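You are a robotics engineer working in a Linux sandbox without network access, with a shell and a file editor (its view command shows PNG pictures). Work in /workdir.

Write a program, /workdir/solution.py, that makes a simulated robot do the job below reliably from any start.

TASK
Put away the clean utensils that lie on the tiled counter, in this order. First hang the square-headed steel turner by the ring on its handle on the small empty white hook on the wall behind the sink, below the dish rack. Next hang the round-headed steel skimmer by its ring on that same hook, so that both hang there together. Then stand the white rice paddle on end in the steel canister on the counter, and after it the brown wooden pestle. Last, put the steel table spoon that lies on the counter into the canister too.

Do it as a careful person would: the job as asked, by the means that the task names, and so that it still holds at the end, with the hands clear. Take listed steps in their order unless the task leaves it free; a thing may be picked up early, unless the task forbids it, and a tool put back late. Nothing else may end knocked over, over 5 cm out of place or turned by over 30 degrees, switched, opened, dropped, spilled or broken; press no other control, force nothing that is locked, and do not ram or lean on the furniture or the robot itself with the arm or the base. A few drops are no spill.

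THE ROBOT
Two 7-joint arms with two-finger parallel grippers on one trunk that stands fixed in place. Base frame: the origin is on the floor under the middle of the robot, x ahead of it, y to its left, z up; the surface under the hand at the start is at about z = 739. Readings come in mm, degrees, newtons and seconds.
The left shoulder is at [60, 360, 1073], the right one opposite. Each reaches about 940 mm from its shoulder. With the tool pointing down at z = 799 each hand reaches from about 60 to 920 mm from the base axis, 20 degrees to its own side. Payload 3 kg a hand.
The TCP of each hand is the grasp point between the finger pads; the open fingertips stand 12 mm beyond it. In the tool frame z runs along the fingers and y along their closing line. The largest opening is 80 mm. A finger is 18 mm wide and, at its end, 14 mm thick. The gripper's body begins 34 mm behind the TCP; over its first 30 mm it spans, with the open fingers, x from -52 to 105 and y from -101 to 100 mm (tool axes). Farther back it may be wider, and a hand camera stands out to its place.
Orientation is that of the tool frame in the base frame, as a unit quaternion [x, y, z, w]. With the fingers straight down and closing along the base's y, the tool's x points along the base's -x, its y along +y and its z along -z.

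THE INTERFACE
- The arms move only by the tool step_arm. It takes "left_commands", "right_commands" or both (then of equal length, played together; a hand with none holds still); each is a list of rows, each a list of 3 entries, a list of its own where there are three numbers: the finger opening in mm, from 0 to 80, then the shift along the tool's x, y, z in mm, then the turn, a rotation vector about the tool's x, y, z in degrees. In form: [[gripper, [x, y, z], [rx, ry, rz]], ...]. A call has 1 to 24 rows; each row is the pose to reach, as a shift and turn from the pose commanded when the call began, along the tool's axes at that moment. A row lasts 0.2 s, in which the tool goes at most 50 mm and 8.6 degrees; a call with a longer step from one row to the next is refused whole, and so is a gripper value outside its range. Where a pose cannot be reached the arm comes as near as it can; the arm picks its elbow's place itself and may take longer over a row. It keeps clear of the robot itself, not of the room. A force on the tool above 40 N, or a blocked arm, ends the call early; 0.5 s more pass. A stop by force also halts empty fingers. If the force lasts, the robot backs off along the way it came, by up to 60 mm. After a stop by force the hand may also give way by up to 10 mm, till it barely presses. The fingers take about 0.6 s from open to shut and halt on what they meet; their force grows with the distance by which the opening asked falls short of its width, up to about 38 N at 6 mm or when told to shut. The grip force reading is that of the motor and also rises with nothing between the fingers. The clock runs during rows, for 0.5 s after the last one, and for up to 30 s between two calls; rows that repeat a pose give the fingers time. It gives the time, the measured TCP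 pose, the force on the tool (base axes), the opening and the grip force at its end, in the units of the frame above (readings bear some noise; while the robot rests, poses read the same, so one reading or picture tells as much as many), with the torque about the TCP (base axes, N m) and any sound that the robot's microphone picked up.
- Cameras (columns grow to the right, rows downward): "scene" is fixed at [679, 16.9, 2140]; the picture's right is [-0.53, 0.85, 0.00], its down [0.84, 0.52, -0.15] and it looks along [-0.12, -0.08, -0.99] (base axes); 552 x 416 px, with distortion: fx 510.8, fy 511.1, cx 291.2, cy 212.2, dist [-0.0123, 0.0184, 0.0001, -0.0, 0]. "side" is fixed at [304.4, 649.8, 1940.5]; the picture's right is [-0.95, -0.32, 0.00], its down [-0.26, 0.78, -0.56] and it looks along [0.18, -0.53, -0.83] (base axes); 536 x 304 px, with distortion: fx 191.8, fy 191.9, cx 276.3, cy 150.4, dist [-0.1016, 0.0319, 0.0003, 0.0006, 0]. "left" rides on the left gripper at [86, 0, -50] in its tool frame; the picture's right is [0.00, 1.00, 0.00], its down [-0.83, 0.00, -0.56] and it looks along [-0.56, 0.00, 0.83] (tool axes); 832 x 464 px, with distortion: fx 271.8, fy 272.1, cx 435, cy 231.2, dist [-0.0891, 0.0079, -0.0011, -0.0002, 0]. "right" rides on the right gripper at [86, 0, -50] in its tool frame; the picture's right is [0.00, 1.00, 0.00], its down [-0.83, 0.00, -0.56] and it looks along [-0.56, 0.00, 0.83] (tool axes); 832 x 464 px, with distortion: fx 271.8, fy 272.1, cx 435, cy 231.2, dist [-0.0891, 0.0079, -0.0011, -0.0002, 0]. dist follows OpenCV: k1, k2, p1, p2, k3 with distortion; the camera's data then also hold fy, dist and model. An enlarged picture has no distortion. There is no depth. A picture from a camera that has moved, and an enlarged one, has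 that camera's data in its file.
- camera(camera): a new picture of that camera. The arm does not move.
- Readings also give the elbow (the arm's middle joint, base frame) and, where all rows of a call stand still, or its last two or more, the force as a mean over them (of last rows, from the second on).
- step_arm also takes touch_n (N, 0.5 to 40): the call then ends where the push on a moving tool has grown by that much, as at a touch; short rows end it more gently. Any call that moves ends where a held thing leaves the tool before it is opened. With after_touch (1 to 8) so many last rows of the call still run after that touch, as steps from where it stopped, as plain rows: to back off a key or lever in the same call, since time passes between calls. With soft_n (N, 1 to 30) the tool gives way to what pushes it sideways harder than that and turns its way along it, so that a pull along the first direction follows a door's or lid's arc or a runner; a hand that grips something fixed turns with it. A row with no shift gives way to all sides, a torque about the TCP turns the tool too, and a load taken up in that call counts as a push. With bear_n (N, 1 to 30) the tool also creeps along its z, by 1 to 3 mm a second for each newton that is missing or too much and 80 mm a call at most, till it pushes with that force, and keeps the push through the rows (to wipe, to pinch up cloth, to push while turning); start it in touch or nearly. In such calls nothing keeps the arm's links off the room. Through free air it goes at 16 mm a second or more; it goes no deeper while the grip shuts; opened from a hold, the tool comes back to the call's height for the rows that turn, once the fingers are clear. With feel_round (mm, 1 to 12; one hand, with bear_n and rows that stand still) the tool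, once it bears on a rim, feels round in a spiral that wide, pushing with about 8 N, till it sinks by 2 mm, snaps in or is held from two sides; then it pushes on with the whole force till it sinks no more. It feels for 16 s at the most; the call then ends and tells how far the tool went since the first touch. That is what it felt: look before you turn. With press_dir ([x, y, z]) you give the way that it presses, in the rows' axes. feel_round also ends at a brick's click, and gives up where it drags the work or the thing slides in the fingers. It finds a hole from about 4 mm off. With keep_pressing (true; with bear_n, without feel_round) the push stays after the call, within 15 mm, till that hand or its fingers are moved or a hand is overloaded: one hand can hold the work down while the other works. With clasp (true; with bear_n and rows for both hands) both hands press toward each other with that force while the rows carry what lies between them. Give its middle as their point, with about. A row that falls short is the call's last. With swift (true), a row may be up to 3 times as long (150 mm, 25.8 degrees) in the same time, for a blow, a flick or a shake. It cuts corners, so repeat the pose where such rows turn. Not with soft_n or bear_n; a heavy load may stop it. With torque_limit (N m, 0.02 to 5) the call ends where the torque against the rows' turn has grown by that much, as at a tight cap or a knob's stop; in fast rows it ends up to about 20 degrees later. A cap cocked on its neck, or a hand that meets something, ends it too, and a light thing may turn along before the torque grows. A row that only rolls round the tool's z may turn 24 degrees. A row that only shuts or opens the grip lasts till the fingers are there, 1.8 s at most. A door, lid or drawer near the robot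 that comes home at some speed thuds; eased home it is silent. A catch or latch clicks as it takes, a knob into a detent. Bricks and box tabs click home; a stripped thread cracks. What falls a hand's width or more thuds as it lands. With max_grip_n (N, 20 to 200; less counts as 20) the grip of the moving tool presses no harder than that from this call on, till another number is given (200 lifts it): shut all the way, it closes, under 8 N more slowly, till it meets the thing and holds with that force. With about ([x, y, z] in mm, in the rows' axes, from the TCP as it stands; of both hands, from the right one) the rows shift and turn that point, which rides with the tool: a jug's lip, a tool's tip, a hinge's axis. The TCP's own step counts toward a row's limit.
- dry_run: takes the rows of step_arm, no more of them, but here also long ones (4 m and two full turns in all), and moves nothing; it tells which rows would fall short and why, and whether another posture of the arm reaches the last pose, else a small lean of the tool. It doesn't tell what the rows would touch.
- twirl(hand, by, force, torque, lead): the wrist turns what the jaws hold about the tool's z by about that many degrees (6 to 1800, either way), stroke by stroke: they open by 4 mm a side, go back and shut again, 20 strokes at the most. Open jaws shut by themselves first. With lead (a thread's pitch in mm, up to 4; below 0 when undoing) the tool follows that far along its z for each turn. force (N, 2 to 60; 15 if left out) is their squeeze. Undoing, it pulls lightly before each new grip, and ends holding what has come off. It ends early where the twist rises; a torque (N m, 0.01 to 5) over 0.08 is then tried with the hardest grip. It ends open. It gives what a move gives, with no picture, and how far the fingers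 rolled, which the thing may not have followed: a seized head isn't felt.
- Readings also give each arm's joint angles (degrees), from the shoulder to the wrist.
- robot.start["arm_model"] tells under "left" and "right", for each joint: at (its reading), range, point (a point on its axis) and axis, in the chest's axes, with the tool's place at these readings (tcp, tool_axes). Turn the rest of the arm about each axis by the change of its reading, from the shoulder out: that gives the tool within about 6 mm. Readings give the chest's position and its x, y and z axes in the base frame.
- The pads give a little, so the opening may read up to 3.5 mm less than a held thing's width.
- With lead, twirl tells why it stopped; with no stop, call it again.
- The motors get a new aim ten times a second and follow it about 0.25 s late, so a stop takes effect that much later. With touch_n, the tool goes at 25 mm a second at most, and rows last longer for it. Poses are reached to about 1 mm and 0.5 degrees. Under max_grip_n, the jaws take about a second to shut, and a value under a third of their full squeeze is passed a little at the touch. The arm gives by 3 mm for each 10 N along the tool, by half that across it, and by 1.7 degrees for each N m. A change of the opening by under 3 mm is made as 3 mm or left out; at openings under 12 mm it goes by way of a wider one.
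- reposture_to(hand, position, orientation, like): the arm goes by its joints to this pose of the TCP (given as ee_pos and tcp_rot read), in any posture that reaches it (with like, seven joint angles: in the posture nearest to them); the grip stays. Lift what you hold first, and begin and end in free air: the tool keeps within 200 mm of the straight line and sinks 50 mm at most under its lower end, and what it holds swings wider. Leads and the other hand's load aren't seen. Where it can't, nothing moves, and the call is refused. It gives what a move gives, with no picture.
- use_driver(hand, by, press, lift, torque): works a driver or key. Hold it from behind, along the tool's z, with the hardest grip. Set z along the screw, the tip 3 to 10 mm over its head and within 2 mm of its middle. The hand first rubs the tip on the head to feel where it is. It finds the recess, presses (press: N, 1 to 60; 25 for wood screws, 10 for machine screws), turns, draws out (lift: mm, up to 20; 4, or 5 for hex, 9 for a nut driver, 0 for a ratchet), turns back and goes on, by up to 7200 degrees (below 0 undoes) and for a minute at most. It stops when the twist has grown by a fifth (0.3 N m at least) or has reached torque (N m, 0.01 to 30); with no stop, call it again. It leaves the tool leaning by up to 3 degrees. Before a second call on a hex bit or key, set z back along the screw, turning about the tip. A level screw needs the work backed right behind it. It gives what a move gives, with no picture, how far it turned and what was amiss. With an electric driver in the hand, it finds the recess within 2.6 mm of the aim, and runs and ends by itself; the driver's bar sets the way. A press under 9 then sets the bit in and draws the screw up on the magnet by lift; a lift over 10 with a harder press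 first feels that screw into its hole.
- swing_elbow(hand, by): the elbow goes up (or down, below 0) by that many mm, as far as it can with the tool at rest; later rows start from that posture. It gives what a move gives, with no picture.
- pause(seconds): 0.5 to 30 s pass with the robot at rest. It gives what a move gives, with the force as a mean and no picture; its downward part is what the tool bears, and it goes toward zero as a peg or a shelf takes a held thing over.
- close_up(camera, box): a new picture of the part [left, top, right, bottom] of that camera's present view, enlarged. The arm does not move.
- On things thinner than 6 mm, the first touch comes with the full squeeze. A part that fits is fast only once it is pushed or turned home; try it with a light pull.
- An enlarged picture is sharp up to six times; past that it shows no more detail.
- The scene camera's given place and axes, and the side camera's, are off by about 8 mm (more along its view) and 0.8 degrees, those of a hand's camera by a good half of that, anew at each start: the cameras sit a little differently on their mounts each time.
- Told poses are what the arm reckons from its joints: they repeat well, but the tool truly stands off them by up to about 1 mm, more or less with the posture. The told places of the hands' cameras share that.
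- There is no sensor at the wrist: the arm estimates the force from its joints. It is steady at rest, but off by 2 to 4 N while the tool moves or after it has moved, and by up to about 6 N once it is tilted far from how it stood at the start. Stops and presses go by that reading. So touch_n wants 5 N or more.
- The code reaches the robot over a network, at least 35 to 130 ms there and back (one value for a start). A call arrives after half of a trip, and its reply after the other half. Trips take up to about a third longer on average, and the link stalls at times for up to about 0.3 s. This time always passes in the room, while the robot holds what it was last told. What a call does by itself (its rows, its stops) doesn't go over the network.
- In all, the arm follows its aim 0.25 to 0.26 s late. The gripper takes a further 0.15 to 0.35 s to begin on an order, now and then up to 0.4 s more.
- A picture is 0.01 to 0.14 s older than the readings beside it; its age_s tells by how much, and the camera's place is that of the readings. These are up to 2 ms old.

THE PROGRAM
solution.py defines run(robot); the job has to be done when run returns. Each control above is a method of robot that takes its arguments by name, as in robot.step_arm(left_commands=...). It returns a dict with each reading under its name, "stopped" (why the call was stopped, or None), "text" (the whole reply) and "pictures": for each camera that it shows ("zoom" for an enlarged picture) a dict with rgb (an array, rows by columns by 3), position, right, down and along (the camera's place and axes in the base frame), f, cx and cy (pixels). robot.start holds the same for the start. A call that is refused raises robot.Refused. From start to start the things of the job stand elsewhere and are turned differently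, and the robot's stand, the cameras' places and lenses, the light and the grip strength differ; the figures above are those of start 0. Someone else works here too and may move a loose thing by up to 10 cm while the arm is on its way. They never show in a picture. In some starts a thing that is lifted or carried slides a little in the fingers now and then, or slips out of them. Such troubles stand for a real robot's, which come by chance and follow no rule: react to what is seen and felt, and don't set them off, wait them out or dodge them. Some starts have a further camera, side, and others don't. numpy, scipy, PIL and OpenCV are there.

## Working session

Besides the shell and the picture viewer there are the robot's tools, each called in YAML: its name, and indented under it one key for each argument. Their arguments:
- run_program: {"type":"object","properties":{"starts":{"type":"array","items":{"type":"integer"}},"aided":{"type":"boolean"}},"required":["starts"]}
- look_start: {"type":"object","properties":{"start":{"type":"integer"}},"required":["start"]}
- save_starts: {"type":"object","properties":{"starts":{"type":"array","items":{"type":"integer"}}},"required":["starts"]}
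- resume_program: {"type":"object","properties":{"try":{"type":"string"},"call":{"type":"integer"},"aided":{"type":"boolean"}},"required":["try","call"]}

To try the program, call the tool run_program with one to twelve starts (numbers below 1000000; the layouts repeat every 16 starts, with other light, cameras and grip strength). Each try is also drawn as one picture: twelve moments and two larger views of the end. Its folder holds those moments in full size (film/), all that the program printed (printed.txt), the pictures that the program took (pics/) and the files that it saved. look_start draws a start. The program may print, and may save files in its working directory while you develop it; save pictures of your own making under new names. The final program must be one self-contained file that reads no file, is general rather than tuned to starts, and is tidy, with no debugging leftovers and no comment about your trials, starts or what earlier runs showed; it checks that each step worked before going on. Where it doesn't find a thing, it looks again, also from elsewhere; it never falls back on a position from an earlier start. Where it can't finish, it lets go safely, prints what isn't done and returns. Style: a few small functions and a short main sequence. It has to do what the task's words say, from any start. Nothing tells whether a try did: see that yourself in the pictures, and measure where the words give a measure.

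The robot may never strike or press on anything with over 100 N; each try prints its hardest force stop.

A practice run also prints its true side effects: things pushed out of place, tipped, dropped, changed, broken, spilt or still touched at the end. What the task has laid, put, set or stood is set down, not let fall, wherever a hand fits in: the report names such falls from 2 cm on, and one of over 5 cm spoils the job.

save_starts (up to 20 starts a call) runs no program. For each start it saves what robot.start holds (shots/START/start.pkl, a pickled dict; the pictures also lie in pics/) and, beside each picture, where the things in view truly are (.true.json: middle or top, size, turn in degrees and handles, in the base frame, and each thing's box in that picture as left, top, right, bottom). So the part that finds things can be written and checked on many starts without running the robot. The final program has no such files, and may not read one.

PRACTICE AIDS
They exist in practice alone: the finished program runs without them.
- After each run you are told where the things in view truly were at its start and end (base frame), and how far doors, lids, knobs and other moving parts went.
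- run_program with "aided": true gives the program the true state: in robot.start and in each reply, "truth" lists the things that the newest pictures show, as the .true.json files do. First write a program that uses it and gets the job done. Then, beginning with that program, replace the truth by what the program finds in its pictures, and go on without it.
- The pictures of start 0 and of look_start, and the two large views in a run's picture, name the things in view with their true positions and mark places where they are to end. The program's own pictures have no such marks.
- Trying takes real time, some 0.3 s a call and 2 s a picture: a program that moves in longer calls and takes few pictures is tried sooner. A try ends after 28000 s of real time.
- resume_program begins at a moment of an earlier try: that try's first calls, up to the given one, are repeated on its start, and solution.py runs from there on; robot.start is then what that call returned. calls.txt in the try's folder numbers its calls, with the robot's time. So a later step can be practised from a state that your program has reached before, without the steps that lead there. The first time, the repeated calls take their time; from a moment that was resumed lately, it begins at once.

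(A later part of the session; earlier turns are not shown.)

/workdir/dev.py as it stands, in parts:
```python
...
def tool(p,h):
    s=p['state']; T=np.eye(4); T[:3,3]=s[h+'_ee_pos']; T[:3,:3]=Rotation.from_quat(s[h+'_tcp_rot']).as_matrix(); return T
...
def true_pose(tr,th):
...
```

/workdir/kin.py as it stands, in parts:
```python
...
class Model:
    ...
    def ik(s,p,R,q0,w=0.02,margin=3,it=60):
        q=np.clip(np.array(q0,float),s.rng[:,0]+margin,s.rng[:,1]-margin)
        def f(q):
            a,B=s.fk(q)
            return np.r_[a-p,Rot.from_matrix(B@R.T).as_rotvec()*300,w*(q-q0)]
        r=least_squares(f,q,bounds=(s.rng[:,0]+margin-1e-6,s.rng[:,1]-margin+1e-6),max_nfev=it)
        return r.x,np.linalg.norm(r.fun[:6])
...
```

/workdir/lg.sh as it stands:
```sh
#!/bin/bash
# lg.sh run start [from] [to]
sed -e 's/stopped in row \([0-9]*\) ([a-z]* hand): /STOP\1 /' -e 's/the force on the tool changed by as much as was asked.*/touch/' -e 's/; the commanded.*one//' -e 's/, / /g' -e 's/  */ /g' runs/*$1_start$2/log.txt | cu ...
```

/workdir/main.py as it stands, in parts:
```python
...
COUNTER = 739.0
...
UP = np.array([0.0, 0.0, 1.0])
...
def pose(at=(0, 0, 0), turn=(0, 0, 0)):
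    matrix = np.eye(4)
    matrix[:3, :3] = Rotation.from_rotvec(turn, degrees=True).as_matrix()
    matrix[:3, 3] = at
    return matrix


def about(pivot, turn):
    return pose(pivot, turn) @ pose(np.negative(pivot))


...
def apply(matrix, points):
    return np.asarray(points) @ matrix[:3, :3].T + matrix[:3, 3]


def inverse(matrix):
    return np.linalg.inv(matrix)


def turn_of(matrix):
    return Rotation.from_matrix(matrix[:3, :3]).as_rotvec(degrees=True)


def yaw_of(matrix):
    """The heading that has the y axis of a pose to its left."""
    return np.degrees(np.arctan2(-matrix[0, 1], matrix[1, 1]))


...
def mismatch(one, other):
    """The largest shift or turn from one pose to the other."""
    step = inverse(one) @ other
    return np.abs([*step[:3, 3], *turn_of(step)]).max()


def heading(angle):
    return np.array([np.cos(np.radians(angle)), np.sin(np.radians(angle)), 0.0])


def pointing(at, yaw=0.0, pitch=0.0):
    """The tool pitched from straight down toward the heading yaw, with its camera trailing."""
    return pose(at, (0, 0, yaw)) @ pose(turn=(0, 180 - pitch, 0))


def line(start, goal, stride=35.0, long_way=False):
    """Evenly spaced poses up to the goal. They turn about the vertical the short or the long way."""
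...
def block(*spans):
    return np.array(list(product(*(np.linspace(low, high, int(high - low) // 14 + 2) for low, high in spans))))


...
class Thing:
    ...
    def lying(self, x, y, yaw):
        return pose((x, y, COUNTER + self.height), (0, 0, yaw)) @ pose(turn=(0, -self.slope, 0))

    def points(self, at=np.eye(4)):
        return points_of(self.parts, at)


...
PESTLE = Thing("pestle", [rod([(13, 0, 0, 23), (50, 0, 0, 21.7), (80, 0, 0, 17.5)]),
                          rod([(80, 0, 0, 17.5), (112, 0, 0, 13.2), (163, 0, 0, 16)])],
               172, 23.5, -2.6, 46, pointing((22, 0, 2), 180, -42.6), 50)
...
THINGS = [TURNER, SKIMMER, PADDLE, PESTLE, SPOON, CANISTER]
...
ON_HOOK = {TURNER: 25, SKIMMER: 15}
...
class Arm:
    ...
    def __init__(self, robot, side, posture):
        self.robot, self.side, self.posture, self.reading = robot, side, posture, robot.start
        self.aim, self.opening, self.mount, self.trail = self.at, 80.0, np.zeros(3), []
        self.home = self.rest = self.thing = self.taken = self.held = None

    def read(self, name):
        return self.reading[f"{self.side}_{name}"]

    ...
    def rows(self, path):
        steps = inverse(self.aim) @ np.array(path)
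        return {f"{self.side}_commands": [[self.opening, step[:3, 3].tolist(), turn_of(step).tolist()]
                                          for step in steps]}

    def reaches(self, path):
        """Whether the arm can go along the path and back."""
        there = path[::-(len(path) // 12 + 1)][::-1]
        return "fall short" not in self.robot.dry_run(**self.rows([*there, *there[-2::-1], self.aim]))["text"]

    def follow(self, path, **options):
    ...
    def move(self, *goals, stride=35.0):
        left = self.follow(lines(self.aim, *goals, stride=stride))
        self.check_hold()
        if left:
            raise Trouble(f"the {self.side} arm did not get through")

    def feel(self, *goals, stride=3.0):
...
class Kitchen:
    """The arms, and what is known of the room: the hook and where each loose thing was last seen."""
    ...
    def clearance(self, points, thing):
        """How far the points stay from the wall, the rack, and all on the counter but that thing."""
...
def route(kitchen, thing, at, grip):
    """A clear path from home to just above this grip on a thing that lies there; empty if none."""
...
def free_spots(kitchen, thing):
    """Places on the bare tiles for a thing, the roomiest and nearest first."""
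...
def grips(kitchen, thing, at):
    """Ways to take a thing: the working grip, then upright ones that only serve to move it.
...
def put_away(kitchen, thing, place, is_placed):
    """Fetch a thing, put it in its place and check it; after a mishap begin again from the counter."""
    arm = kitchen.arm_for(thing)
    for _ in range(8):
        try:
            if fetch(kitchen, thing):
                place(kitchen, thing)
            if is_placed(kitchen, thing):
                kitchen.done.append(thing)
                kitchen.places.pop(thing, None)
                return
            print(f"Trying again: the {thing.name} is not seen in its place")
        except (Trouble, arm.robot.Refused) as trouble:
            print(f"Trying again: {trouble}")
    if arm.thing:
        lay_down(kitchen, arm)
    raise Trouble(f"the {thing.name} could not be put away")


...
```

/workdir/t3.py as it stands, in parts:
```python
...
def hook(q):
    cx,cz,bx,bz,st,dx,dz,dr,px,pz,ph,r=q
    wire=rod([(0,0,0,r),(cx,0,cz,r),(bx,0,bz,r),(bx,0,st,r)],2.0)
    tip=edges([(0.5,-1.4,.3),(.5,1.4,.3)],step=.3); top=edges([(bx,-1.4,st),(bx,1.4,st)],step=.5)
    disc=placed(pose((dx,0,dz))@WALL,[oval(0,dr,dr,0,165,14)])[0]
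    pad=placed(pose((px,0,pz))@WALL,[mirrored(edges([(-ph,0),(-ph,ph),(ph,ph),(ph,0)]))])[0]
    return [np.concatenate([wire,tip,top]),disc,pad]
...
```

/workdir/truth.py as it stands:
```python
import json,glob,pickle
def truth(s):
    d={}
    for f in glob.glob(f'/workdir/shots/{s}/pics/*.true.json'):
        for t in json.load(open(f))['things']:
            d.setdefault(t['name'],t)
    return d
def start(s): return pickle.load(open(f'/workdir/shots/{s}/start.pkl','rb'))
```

```bash
cd /workdir && cat t8.py; cat > t16.py <<'E'
import re
from dev import *
st=start(0); print({h:st['arm_model'][h]['range'] for h in('left','right')}); print(st['arm_model']['left'].keys(), [k for k in st if 'chest' in k], st['chest position'], st['chest axes'])
def walk(model,angles,path,free):
    chest=pose(st['chest position']); tool=pose(model['tcp']); tool[:3,:3]=np.array(model['tool_axes']).T
    angles=np.array(angles,float); out=[]
    for goal in path:
        for _ in range(2):
            frame,tw=chest,[]
            for point,axis,turn in zip(model['point'],np.array(model['axis']),angles-model['at']):
                a=frame[:3,:3]@axis; tw.append([*np.radians(np.cross(a,goal[:3,3]-apply(frame,point))),*a]); frame=frame@about(point,axis*turn)
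            at=frame@tool; err=[*(goal-at)[:3,3],*turn_of(goal@inverse(at))]
            angles=angles+np.linalg.pinv(np.array(tw).T*free,rcond=1e-3)@err
        out.append(angles)
    return np.array(out)
R=re.compile(r'#(\d+) ([lr]) (\S+) \((\S+) (\S+) (\S+) \| y(\S+)\) p(\S+) \[([^\]]*)\]')
for d in sorted(glob.glob('runs/01[679]_*')):
    prev=None; seen=0
    L=[m for l in open(d+'/log.txt') if (m:=R.search(l)) and m[2]=='l']
    for i,m in enumerate(L):
        if m[3].endswith(('take>move','lay_down>move')) and L[i-1][3]!=m[3]:
            j=i
            while L[j+1][3]==m[3] and float(L[j+1][6])>780 and float(L[j][6])>830: j+=1
            a,b=L[i-1],L[j]; q0=np.array(a[9].split(','),float); q1=np.array(b[9].split(','),float)
            from kin import Model
            M=Model(st['arm_model']['left']); T=[]
            for q in(q0,q1):
                p,Rr=M.fk(q); t=np.eye(4); t[:3,:3]=Rr; t[:3,3]=p; T.append(t)
            short=(yaw_of(T[1])+180)%360-180; lw=abs(short)>100 and np.sign(short)!=np.sign(q1[6]-q0[6])
            path=line(*T,long_way=lw)
            if abs(q1[6]+45)>110 or q1[3]>160 or abs(q1[2])>45:
                seen+=1
                if seen<4: print(d[5:],m[3][-9:],'y%s p%s'%(b[7],b[8]),q1.astype(int),'all',walk(st['arm_model']['left'],q0,path,np.ones(7))[-1].round().astype(int),'fro',walk(st['arm_model']['left'],q0,path,np.array([1,1,0,1,1,1,1]))[-1].round().astype(int))
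E
python3 t16.py
```

```text
from dev import *
import main
class R:
    def __init__(s): s.start=start(0)
Arm.reaches=lambda s,p:True
for s in range(16):
    tr=truth(s); k=Kitchen(R()); hx,hy,_=np.add(tr['steel turner']['centre'],(310,-424,0)); k.hook=pose((hx-15,hy,1188))
    for arm,y in((k.left,900),(k.right,450)): arm.home=arm.aim=pointing((k.wall-340,hy+y,1060))
    k.places={th:true_pose(s,th) for th in THINGS}
    g=block((k.wall-400,k.wall-120),(-100,900),(COUNTER,COUNTER)); g=g[(np.hypot(g[:,0]-(k.wall-126),g[:,1]-hy-1024)<108)|((g[:,0]>k.wall-210)&(abs(g[:,1]-hy-510)<60))]
    k.clutter[0]=np.c_[g+72*UP,np.zeros(len(g))]; out=[]; t0=time.time()
    for thing in THINGS[:5]:
        at=k.places[thing]
        for grip,swing in grips(k,thing,at):
            if route(k,thing,at@swing,grip): sp=None if grip is thing.grip else (round(grip[0,3]),round(yaw_of(grip))); break
        else: sp='NONE'
        o='s%.0f '%yaw_of(swing)+('' if sp is None else str(sp))
        if sp and sp!='NONE':
            for a in free_spots(k,thing):
                if route(k,thing,a,grip) and route(k,thing,a,thing.grip): o+='->(%.0f %.0f %.0f)'%(a[0,3]-k.wall,a[1,3]-hy-454,yaw_of(a)); break
            else: o+='->NOROOM'
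        out.append(thing.name[-6:]+' %.0f '%k.clearance(apply(at@thing.grip,hand_round(thing)),thing)+o)
        k.done.append(thing); del k.places[thing]
    print(s,' | '.join(out),'%.1f'%(time.time()-t0))
{'left': [[-164.0, 164.0], [-99.0, 99.0], [-164.0, 164.0], [6.0, 174.0], [-164.0, 164.0], [-33.0, 179.0], [-209.0, 119.0]], 'right': [[-164.0, 164.0], [-99.0, 99.0], [-164.0, 164.0], [6.0, 174.0], [-164.0, 164.0], [-33.0, 179.0], [-209.0, 119.0]]}
dict_keys(['at', 'range', 'point', 'axis', 'slides', 'tcp', 'tool_axes']) ['chest position', 'chest axes'] [-0.1, 0.0, 1073.1] [[1.0, 0.0, 0.0], [0.0, 1.0, 0.0], [0.0, 0.0, 1.0]]
016_start32 take>move y-177.8 p0 [  20   12   -2  150    1   18 -161] all [  17   12    1  150   -1   18 -160] fro [  29   12  -10  150    6   18 -165]
016_start32 take>move y-175.8 p40 [  50  -66 -116  149 -136   22 -129] all [ -38   11    7  149 -225   23   21] fro [ -18   11  -13  150 -226   26   25]
016_start33 take>move y-177.9 p-0 [   7   17    8  141   -6   22 -157] all [   3   17   11  141   -9   22 -155] fro [  22   17   -5  141    4   22 -164]
017_start36 take>move y-137.2 p40 [ -14    0   -9  166 -152   28  -10] all [-28   0   5 166 208  28 -10] fro [-23   0   0 166 208  28 -10]
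017_start37 take>move y137.4 p-0 [-72 -48 108 144  73  48 115] all [  0  13  23 150 -16  19 175] fro [ 24  12   2 151  -1  18 164]
017_start37 take>move y-127.6 p40 [  3   2  20 164 -88  39 -21] all [  5   2  18 164 -88  39 -21] fro [ 21   2   2 164 -88  38 -21]
017_start39 take>move y127.7 p40 [-11   5   2 161 101  35  22] all [-15   5   6 161 101  35  22] fro [-16   5   7 161 101  35  22]
017_start40 take>move y123.0 p40 [  4   0  12 167 126  31  16] all [  4   0  12 167 126  31  16] fro [ 13   0   3 167 126  31  16]
017_start47 down>move y-89.8 p0 [ 11   4  -3 163   0  12 -82] all [  8   4   0 163  -1  12 -81] fro [  6   4   2 163  -2  12 -81]
017_start47 take>move y-180.0 p40 [  65  -44 -111  159 -164   22  -78] all [-12   4  -3 161 156  26   9] fro [-19   4   3 161 157  26   8]
019_start52 take>move y-137.4 p40 [ -13    1  -10  166 -153   28   -9] all [-24   1   1 166 207  28  -9] fro [-21   1  -2 166 207  28  -9]
019_start52 take>move y158.3 p-0 [-104  -58  104  144   80   56   97] all [-21  12   9 151  -8  17 154] fro [ -8  11  -2 151   0  17 148]
019_start52 down>move y45.0 p-0 [-114  -25  114  154   58   27   -8] all [-117  -22  117  155   54   24   -5] fro [-70  13  50 157 -37  17  60]
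019_start56 take>move y123.1 p40 [  6   0  10 167 126  31  16] all [  5   0  11 167 126  31  16] fro [ 14   0   2 167 126  31  16]
019_start56 take>move y-134.8 p40 [-112  -51  111  161  156   30   87] all [-17   6 -16 159 193  24  -3] fro [-35   5   0 159 195  24  -6]
019_start57 take>move y-163.8 p29 [ 65  37 -72 136  90  24 119] all [  3  11 -12 145  25  -4 163] fro [-41  12  15 141 -58  -2 227]
019_start57 take>move y-163.5 p29 [ 64  36 -71 135  89  22 119] all [ 49  21 -54 136  77   8 123] fro [ 45  20 -50 136  74   6 124]
019_start57 take>move y-164.5 p29 [ 65  38 -72 136  89  24 119] all [ 48  21 -53 137  74   8 124] fro [ 45  20 -50 138  72   6 125]
019_start59 take>move y-146.9 p0 [  -3   11  -20  153   13   17 -182] all [  -9   11  -15  153   10   17 -180] fro [ -29   10    3  153   -2   16 -171]
019_start61 take>move y150.1 p-0 [-76 -80  93 136  84  81 119] all [  8   9  10 143  -4  29 172] fro [ 25   9  -6 143   1  29 168]
019_start61 down>move y134.7 p0 [-10  22 -12 132  10  26 104] all [ -8  22 -14 132  11  26 103] fro [-18  22  -5 132   4  26 108]
019_start62 take>move y-137.4 p36 [ 73 -24 -35 174 -74  52 -36] all [ 16 -23  27 177 -55  32 -47] fro [ 45 -20  -5 175 -66  42 -40]
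019_start62 take>move y-136.7 p36 [ 73 -24 -36 174 -74  53 -36] all [ 16 -23  26 177 -55  33 -47] fro [ 44 -20  -5 175 -66  42 -40]
019_start62 take>move y-136.3 p36 [ 74 -25 -37 174 -74  54 -36] all [ 16 -23  26 177 -54  33 -48] fro [ 44 -21  -5 175 -66  43 -41]
```

```bash
cd /workdir && python3 - <<'E'
s=open('main.py').read()
def rep(a,b,n=1):
    global s
    assert s.count(a)==n,(s.count(a),a)
    s=s.replace(a,b)
rep('''    def reaches(self, path):
        """Whether the arm can go along the path and back."""
        there = path[::-(len(path) // 12 + 1)][::-1]
        return "fall short" not in self.robot.dry_run(**self.rows([*there, *there[-2::-1], self.aim]))["text"]
''','''    def joints_along(self, path):
        """The joint angles at each pose of a path, reckoned from the arm's model."""
        model, angles = self.robot.start["arm_model"][self.side], self.read("joint angles")
        tool = pose(model["tcp"], Rotation.from_matrix(model["tool_axes"]).inv().as_rotvec(degrees=True))
        for goal in path:
            for _ in range(2):
                link, twists = pose(self.robot.start["chest position"]), []
                for point, axis, turn in zip(model["point"], model["axis"], np.subtract(angles, model["at"])):
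                    way = link[:3, :3] @ axis
                    twists.append([*np.radians(np.cross(way, goal[:3, 3] - apply(link, point))), *way])
                    link = link @ about(point, np.multiply(axis, turn))
                error = [*(goal - link @ tool)[:3, 3], *turn_of(goal @ inverse(link @ tool))]
                angles = angles + np.linalg.pinv(twists).T @ error
            yield angles

    def reaches(self, path):
        """Whether the arm can go along the path and back with some slack in every joint."""
        low, high = np.transpose(self.robot.start["arm_model"][self.side]["range"])
        if (any(mismatch(at, stuck) < 15 for at, stuck in product(path[3:], self.stuck))
                or any(np.minimum(angles - low, high - angles).min() < 5 for angles in self.joints_along(path))):
            return False
        there = path[::-(len(path) // 12 + 1)][::-1]
        return "fall short" not in self.robot.dry_run(**self.rows([*there, *there[-2::-1], self.aim]))["text"]
''')
rep("self.aim, self.opening, self.mount, self.trail = self.at, 80.0, np.zeros(3), []","self.aim, self.opening, self.mount, self.trail, self.stuck = self.at, 80.0, np.zeros(3), [], []")
rep('''        if left:
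            raise''','''        if left:
            self.stuck.append(self.aim)
            raise''')
open('main.py','w').write(s)
E
cat > t8.py <<'E'
from dev import *
import main
from kin import Model
ST=start(0)
class R:
    def __init__(s): s.start=ST
    def dry_run(s,**k): return {'text':''}
def kitchen(s):
    tr=truth(s); k=Kitchen(R()); hx,hy,_=np.add(tr['steel turner']['centre'],(310,-424,0)); k.hook=pose((hx-15,hy,1188))
    for arm,y in((k.left,900),(k.right,450)):
        arm.home=arm.aim=pointing((k.wall-340,hy+y,1060))
        q,e=Model(ST['arm_model'][arm.side]).ik(arm.home[:3,3],arm.home[:3,:3],arm.posture)
        arm.reading=dict(arm.reading); arm.reading[arm.side+'_joint angles']=q
    k.places={th:true_pose(s,th) for th in THINGS}
    g=block((k.wall-400,k.wall-120),(-100,900),(COUNTER,COUNTER)); g=g[(np.hypot(g[:,0]-(k.wall-126),g[:,1]-hy-1024)<108)|((g[:,0]>k.wall-210)&(abs(g[:,1]-hy-510)<60))]
    k.clutter[0]=np.c_[g+72*UP,np.zeros(len(g))]
    return k
def plan(k,thing):
    at=k.places[thing]; hy=k.hook[1,3]
    for grip,swing in grips(k,thing,at):
        if route(k,thing,at@swing,grip): sp=None if grip is thing.grip else (round(grip[0,3]),round(yaw_of(grip))); break
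    else: return 'NONE'
    o='s%.0f '%yaw_of(swing)+('' if sp is None else str(sp))
    if sp:
        S=free_spots(k,thing)
        for a in S:
            if route(k,thing,a,thing.grip) and route(k,thing,a,grip): o+='->(%.0f %.0f %.0f)'%(a[0,3]-k.wall,a[1,3]-hy-454,yaw_of(a)); break
        else: o+='->NOHANDY' if any(route(k,thing,a,grip) for a in S) else '->NOROOM'
    return o
if __name__=='__main__':
  for s in range(16):
    k=kitchen(s); out=[]; t0=time.time()
    for thing in THINGS[:5]:
        out.append(thing.name[-6:]+' '+plan(k,thing))
        k.done.append(thing); del k.places[thing]
    print(s,' | '.join(out),'%.1f'%(time.time()-t0))
E
python3 t8.py
```

```text
0 turner s-0  | kimmer s-0  | paddle s-0 (90, 0)->(-447 379 45) | pestle s-0  | spoon s-0  2.0
1 turner s-0  | kimmer s-0  | paddle s-0 (90, 0)->(-430 231 90) | pestle s-40 (50, 0)->(-411 385 45) | spoon s-0  4.4
2 turner s-0  | kimmer s-0 (100, 0)->(-463 37 -20) | paddle s-0 (70, 0)->(-430 271 90) | pestle s-0  | spoon s-0  2.6
3 turner s-0  | kimmer s-0  | paddle s-0 (90, 0)->(-380 701 -90) | pestle s12  | spoon s-0  3.5
4 turner s-0  | kimmer s-0  | paddle s-0 (90, 0)->(-405 231 90) | pestle s12  | spoon s-0 (75, 0)->(-407 389 45) 6.1
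5 turner s-0  | kimmer s-0  | paddle s-0 (90, 0)->(-417 633 -45) | pestle s-0  | spoon s-0  2.3
6 turner s-0  | kimmer s-0  | paddle s-0  | pestle s-0  | spoon s-0  0.4
7 turner s-0  | kimmer s-0  | paddle s-0  | pestle s-0  | spoon s-0  0.4
8 turner s-0  | kimmer s-0  | paddle s-0 (90, 0)->(-447 379 45) | pestle s-0  | spoon s-24  5.4
9 turner s-0  | kimmer s-0  | paddle s-0  | pestle s-40 (50, 0)->(-411 385 45) | spoon s-0 (75, 0)->(-407 389 45) 3.5
10 turner s-0  | kimmer s-0 (20, 0)->(-463 37 -20) | paddle s-0 (90, 0)->(-447 379 45) | pestle s-0  | spoon s12  3.3
11 turner s-0  | kimmer s-0  | paddle s-0  | pestle s-0  | spoon s-0 (75, 0)->(-407 389 45) 1.4
12 turner s-0  | kimmer s-0  | paddle s-0 (90, 0)->(-430 231 90) | pestle s12  | spoon s-0 (75, 0)->(-407 389 45) 6.0
13 turner s-0  | kimmer s-0  | paddle s-0 (90, 0)->(-417 633 -45) | pestle s-0  | spoon s-0  2.0
14 turner s-0  | kimmer s-0  | paddle s-0 (90, 0)->(-405 271 90) | pestle s12  | spoon s-0 (75, 180)->(-407 389 45) 6.7
15 turner s-0  | kimmer s-0  | paddle s-0 (90, 0)->(-430 271 90) | pestle s-0  | spoon s-24  3.0
```

```bash
cd /workdir && cat > t17.py <<'E'
from t8 import *
import collections
rng=np.random.default_rng(int(sys.argv[1])); C=collections.Counter()
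for s in range(int(sys.argv[1])%2,16,2):
    k=kitchen(s)
    for thing in THINGS[:5]:
        at0=k.places[thing]
        for rep in range(4 if thing in ON_HOOK else 6):
            for _ in range(200):
                mid=apply(at0,(thing.length/2,0,0))+heading(rng.uniform(0,360))*rng.uniform(30,100); yaw=yaw_of(at0)+rng.normal(0,15)
                at=thing.lying(*(mid-heading(yaw)*thing.length/2)[:2],yaw); P=thing.points(at)
                if P[:,0].min()>k.wall-505-10 and P[:,1].min()>k.hook[1,3]+335 and k.clearance(P,thing)>(20 if thing is PESTLE else 2): break
            else: continue
            k.places[thing]=at; o=plan(k,thing); kind='NONE' if o=='NONE' else 'NOHANDY' if 'NOHANDY' in o else 'NOROOM' if 'NOROOM' in o else 'move' if '->' in o else 'direct'
            C[thing.name,kind]+=1
            if kind[0]=='N': print(s,thing.name,kind,'mid rel wall/hook',(mid[:2]-(k.wall,k.hook[1,3]+454)).round(),'abs x %.0f'%mid[0],'yaw %.0f'%yaw,'clear %.0f'%k.clearance(P,thing),flush=True)
        k.done.append(thing); del k.places[thing]
print(sorted(C.items()))
E
(python3 t17.py 0 > a.txt & python3 t17.py 1 > b.txt; wait); cat a.txt b.txt
```

```text
0 pestle NONE mid rel wall/hook [-210.  402.] abs x 682 yaw 29 clear 26
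0 pestle NONE mid rel wall/hook [-219.  399.] abs x 673 yaw 23 clear 36
0 pestle NONE mid rel wall/hook [-218.  398.] abs x 674 yaw 35 clear 24
2 pestle NONE mid rel wall/hook [-206.  324.] abs x 636 yaw 29 clear 25
6 pestle NONE mid rel wall/hook [-225.  439.] abs x 617 yaw -1 clear 26
6 pestle NONE mid rel wall/hook [-252.  443.] abs x 590 yaw 2 clear 27
10 pestle NONE mid rel wall/hook [-243.  345.] abs x 649 yaw 20 clear 34
10 pestle NONE mid rel wall/hook [-307.  339.] abs x 585 yaw 11 clear 48
12 pestle NONE mid rel wall/hook [-207.  354.] abs x 635 yaw 20 clear 24
14 pestle NONE mid rel wall/hook [-205.  420.] abs x 587 yaw 17 clear 20
14 pestle NONE mid rel wall/hook [-238.  374.] abs x 554 yaw 30 clear 41
14 spoon NONE mid rel wall/hook [-297.  527.] abs x 495 yaw 150 clear 16
[(('pestle', 'NONE'), 11), (('pestle', 'direct'), 34), (('pestle', 'move'), 3), (('rice paddle', 'direct'), 25), (('rice paddle', 'move'), 23), (('skimmer', 'direct'), 24), (('skimmer', 'move'), 8), (('spoon', 'NONE'), 1), (('spoon', 'direct'), 34), (('spoon', 'move'), 13), (('turner', 'direct'), 26), (('turner', 'move'), 6)]
1 rice paddle NONE mid rel wall/hook [-349.  316.] abs x 593 yaw -163 clear 13
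7 spoon NONE mid rel wall/hook [-254.  507.] abs x 638 yaw -49 clear 8
7 spoon NONE mid rel wall/hook [-264.  529.] abs x 628 yaw -55 clear 9
7 spoon NONE mid rel wall/hook [-293.  566.] abs x 599 yaw -63 clear 20
9 pestle NONE mid rel wall/hook [-212.  368.] abs x 730 yaw 5 clear 24
9 pestle NONE mid rel wall/hook [-248.  377.] abs x 694 yaw 18 clear 34
9 pestle NONE mid rel wall/hook [-215.  377.] abs x 727 yaw 4 clear 27
9 spoon NONE mid rel wall/hook [-283.  624.] abs x 659 yaw 114 clear 14
13 skimmer NONE mid rel wall/hook [-341.  150.] abs x 551 yaw -18 clear 7
13 pestle NONE mid rel wall/hook [-210.  341.] abs x 682 yaw 10 clear 22
13 pestle NONE mid rel wall/hook [-226.  340.] abs x 666 yaw 26 clear 33
15 skimmer NONE mid rel wall/hook [-355.  154.] abs x 487 yaw -27 clear 5
[(('pestle', 'NONE'), 5), (('pestle', 'direct'), 40), (('pestle', 'move'), 3), (('rice paddle', 'NONE'), 1), (('rice paddle', 'direct'), 17), (('rice paddle', 'move'), 30), (('skimmer', 'NONE'), 2), (('skimmer', 'direct'), 29), (('skimmer', 'move'), 1), (('spoon', 'NONE'), 4), (('spoon', 'direct'), 33), (('spoon', 'move'), 11), (('turner', 'direct'), 26), (('turner', 'move'), 6)]
```

```bash
cd /workdir && for s in 52 57 59 61; do echo == $s; ./lg.sh 019 $s | grep -B5 "not in the hand" | grep -v "dry\|hold change" | cut -c1-185; done
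```

```text
== 52
 70.2 like fetch>take>measure_hold turner v050 (350.0 -30.5 740.5 | -0.0 -0.3 0.6) [0.85 0.93] 0.87 TRUE [-2.1 -0.7 -0.2] tilt 90/-0 age 0
 74.3 #51 r fetch>take>trip (426.0 -29.7 766.0 | y0.7) p34 [-18 60 56 114 -32 63 56] F [0.4 0.3 0.4] gap 0.0 STOP15 the held thing left the tool TRUE [ -2. -0.9 -11.9] tilt 90/-0 age 0
 79.2 #52 r fetch>take>trip (451.0 -3.0 1060.0 | y-0.2) p-0 [-49 26 98 122 -29 65 64] F [1.9 1.4 0.7] gap 0.0 TRUE [-208.9 -27.4 -255.5] tilt 90/-34 age 0
 80.6 #53 r check_hold>let_go>grip (450.7 -2.8 1059.8 | y-0.2) p0 [-49 26 98 122 -29 65 64] F [0.8 0.1 0.5] gap 40.0 
 80.6 !! TROUBLE the turner is not in the hand
--
 509.2 #268 l fetch>take>trip (356.5 495.4 796.0 | y-136.2) p40 [-12 7 -9 164 -153 31 -5] F [-1.8 0.2 -0.2] gap 11.0 TRUE [-0.5 0.8 -3.9] tilt 3/-4 age 0
 514.7 #269 l fetch>take>trip (428.5 456.4 1014.4 | y-31.9) p10 [-8 -21 -4 148 -9 60 -38] F [1.3 0.7 -0.4] gap 11.0 TRUE [ 0.3 1.5 -4.1] tilt 27/27 age 0
 516.4 #270 l fetch>take>trip (446.8 448.0 1051.5 | y-5.8) p2 [-10 -24 -2 146 -2 60 -17] F [0.5 0.4 -0.1] gap 0.0 STOP5 the held thing left the tool TRUE [ 46.5 -3.6 -286.6] tilt 4/35 a
 517.5 #271 l fetch>take>trip (450.1 446.9 1060.2 | y0.0) p0 [-11 -25 -2 146 -1 59 -12] F [0.3 -1.1 -0.6] gap 0.0 TRUE [ 63.8 1.3 -289. ] tilt 3/36 age 0
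 518.9 #272 l check_hold>let_go>grip (450.0 446.8 1060.7 | y0.1) p0 [-11 -25 -2 146 -1 59 -12] F [0.3 -1.2 -0.1] gap 38.0 
 518.9 !! TROUBLE the spoon is not in the hand
--
 548.1 #291 l fetch>take>trip (451.2 446.5 1059.8 | y0.2) p0 [-10 -25 -2 146 -1 59 -12] F [-1.0 -1.2 -0.4] gap 11.0 TRUE [ 0.3 0.4 -4.5] tilt 8/3 age 0
 550.3 #294 l fetch>lay_down>move (447.9 445.6 1014.7 | y-31.1) p2 [-5 -22 -7 150 -4 53 -40] F [0.0 1.1 -0.4] gap 0.0 STOP5 the held thing left the tool TRUE [ -19.6 -6.2 -263.2] tilt 2
 551.6 #295 l check_hold>let_go>grip (447.9 445.6 1015.2 | y-31.0) p1 [-5 -22 -7 150 -4 53 -40] F [0.3 1.8 0.0] gap 38.0 
 551.6 !! TROUBLE the spoon is not in the hand
--
 643.0 #346 l fetch>take>trip (394.9 399.5 793.5 | y-134.8) p40 [-5 9 4 162 -126 35 -12] F [-1.2 0.6 -0.8] gap 11.0 TRUE [-1.6 1.8 -3.4] tilt 3/-4 age 0
 644.5 #347 l fetch>take>trip (392.5 398.3 861.4 | y-134.9) p40 [-6 -9 2 168 -113 28 -30] F [-1.7 -0.5 -0.1] gap 0.0 STOP5 the held thing left the tool TRUE [ -22.6 1. -110.2] tilt 3/-4
 649.9 #348 l fetch>take>trip (446.0 443.3 1044.9 | y-10.1) p3 [-6 -24 -5 146 -4 60 -19] F [0.0 0.4 -0.4] gap 0.0 TRUE [ 117. 13.5 -230.5] tilt 3/34 age 0
 651.0 #349 l fetch>take>trip (450.3 446.8 1059.6 | y0.1) p-0 [-8 -26 -5 146 -2 58 -11] F [0.9 0.3 -1.0] gap 0.0 TRUE [ 144.8 11.5 -227.5] tilt 3/37 age 0
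 652.4 #350 l check_hold>let_go>grip (450.0 446.9 1060.1 | y0.1) p-0 [-8 -26 -5 146 -2 59 -11] F [0.9 0.1 -0.6] gap 38.0 
 652.4 !! TROUBLE the spoon is not in the hand
== 57
 319.0 #156 l fetch>take>trip (456.0 249.7 799.3 | y136.6) p40 [-6 15 19 150 138 24 11] F [-0.3 0.9 -1.0] gap 11.2 TRUE [-0.6 0.4 -1.3] tilt 0/1 age 0
 322.4 #157 l fetch>take>trip (518.7 313.0 947.7 | y78.4) p23 [-15 -1 15 139 30 51 57] F [0.5 -0.9 -0.4] gap 0.0 STOP15 the held thing left the tool TRUE [ -12.2 -1.2 -184.5] tilt 1/19 
 325.9 #158 l fetch>take>trip (601.2 396.8 1059.4 | y-0.0) p0 [-16 0 12 120 0 60 -4] F [-1.0 -1.6 0.5] gap 0.0 TRUE [ 192.4 84.8 -173. ] tilt 0/41 age 0
 327.1 #159 l check_hold>let_go>grip (600.8 396.7 1059.6 | y0.1) p0 [-16 0 12 120 0 60 -4] F [-1.3 -1.7 0.8] gap 38.0 
 327.1 !! TROUBLE the rice paddle is not in the hand
--
 351.4 #181 l fetch>take>trip (523.9 389.9 770.6 | y84.0) p40 [-24 30 10 130 46 47 30] F [0.5 1.0 -1.0] gap 0.0 STOP15 the held thing left the tool TRUE [ 0.3 -0.3 -20.3] tilt 0/-1 age 
 356.8 #182 l fetch>take>trip (575.1 394.7 995.1 | y27.9) p14 [-16 6 11 120 4 66 20] F [-0.9 0.3 -1.7] gap 0.0 TRUE [ 112.7 45.3 -178.4] tilt 0/26 age 0
 358.6 #183 l fetch>take>trip (601.1 396.7 1060.3 | y-0.1) p-0 [-16 0 12 121 0 60 -4] F [-0.5 -0.6 0.2] gap 0.0 TRUE [ 187.2 85.1 -182.5] tilt 0/40 age 0
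 359.9 #184 l check_hold>let_go>grip (601.1 396.6 1060.3 | y-0.0) p-0 [-16 0 12 121 0 60 -4] F [-0.5 -0.5 0.3] gap 38.0 
 359.9 !! TROUBLE the rice paddle is not in the hand
== 59
 519.5 #271 l fetch>take>trip (442.7 347.7 799.0 | y-134.6) p40 [-2 12 9 155 -112 35 -20] F [-1.5 1.2 1.3] gap 10.9 TRUE [-0.8 -0.8 -2.7] tilt 3/-2 age 0
 521.7 #272 l fetch>take>trip (455.0 358.8 905.8 | y-105.7) p31 [0 -7 8 156 -52 39 -54] F [-2.0 1.7 -1.3] gap 0.0 STOP9 the held thing left the tool TRUE [ 1.7 -15.3 -144.2] tilt 2/7 ag
 526.2 #273 l fetch>take>trip (502.0 396.6 1060.1 | y-0.0) p0 [-7 -17 2 139 1 58 -5] F [-2.7 -1.8 -0.4] gap 0.0 TRUE [ 142.8 -4.4 -228.4] tilt 3/38 age 0
 527.6 #274 l check_hold>let_go>grip (501.5 396.7 1060.5 | y0.1) p0 [-7 -17 2 139 1 58 -5] F [-2.2 -1.4 -0.5] gap 38.0 
 527.6 !! TROUBLE the spoon is not in the hand
== 61
 409.7 #208 l fetch>take>trip (484.4 624.3 795.3 | y134.7) p40 [-26 27 -15 130 73 50 32] F [-4.0 -0.5 -1.0] gap 0.0 STOP24 the held thing left the tool TRUE [ -1.4 0.5 -44.1] tilt 0/-0 
 415.1 #209 l fetch>take>trip (534.2 495.1 1005.3 | y37.5) p11 [-8 1 -9 126 4 64 18] F [-1.0 1.0 -1.1] gap 0.0 TRUE [ 4. -53.1 -244.4] tilt 0/29 age 0
 417.2 #210 l fetch>take>trip (552.9 444.4 1060.3 | y0.0) p0 [-4 -7 -6 129 -1 59 -9] F [-1.0 -0.1 -1.6] gap 0.0 TRUE [ 132.7 -121.7 -226.2] tilt 0/40 age 0
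 418.4 #211 l check_hold>let_go>grip (553.0 444.3 1060.1 | y0.1) p0 [-4 -7 -6 129 -1 59 -9] F [-1.3 0.7 -1.9] gap 37.8 
 418.4 !! TROUBLE the rice paddle is not in the hand
```

```bash
cd /workdir && sed -i 's/for _ in range(8):/for _ in range(10):/' main.py && cat main.py tail.py > solution.py && python3 -c "import solution"
```

```text
(no output)
```

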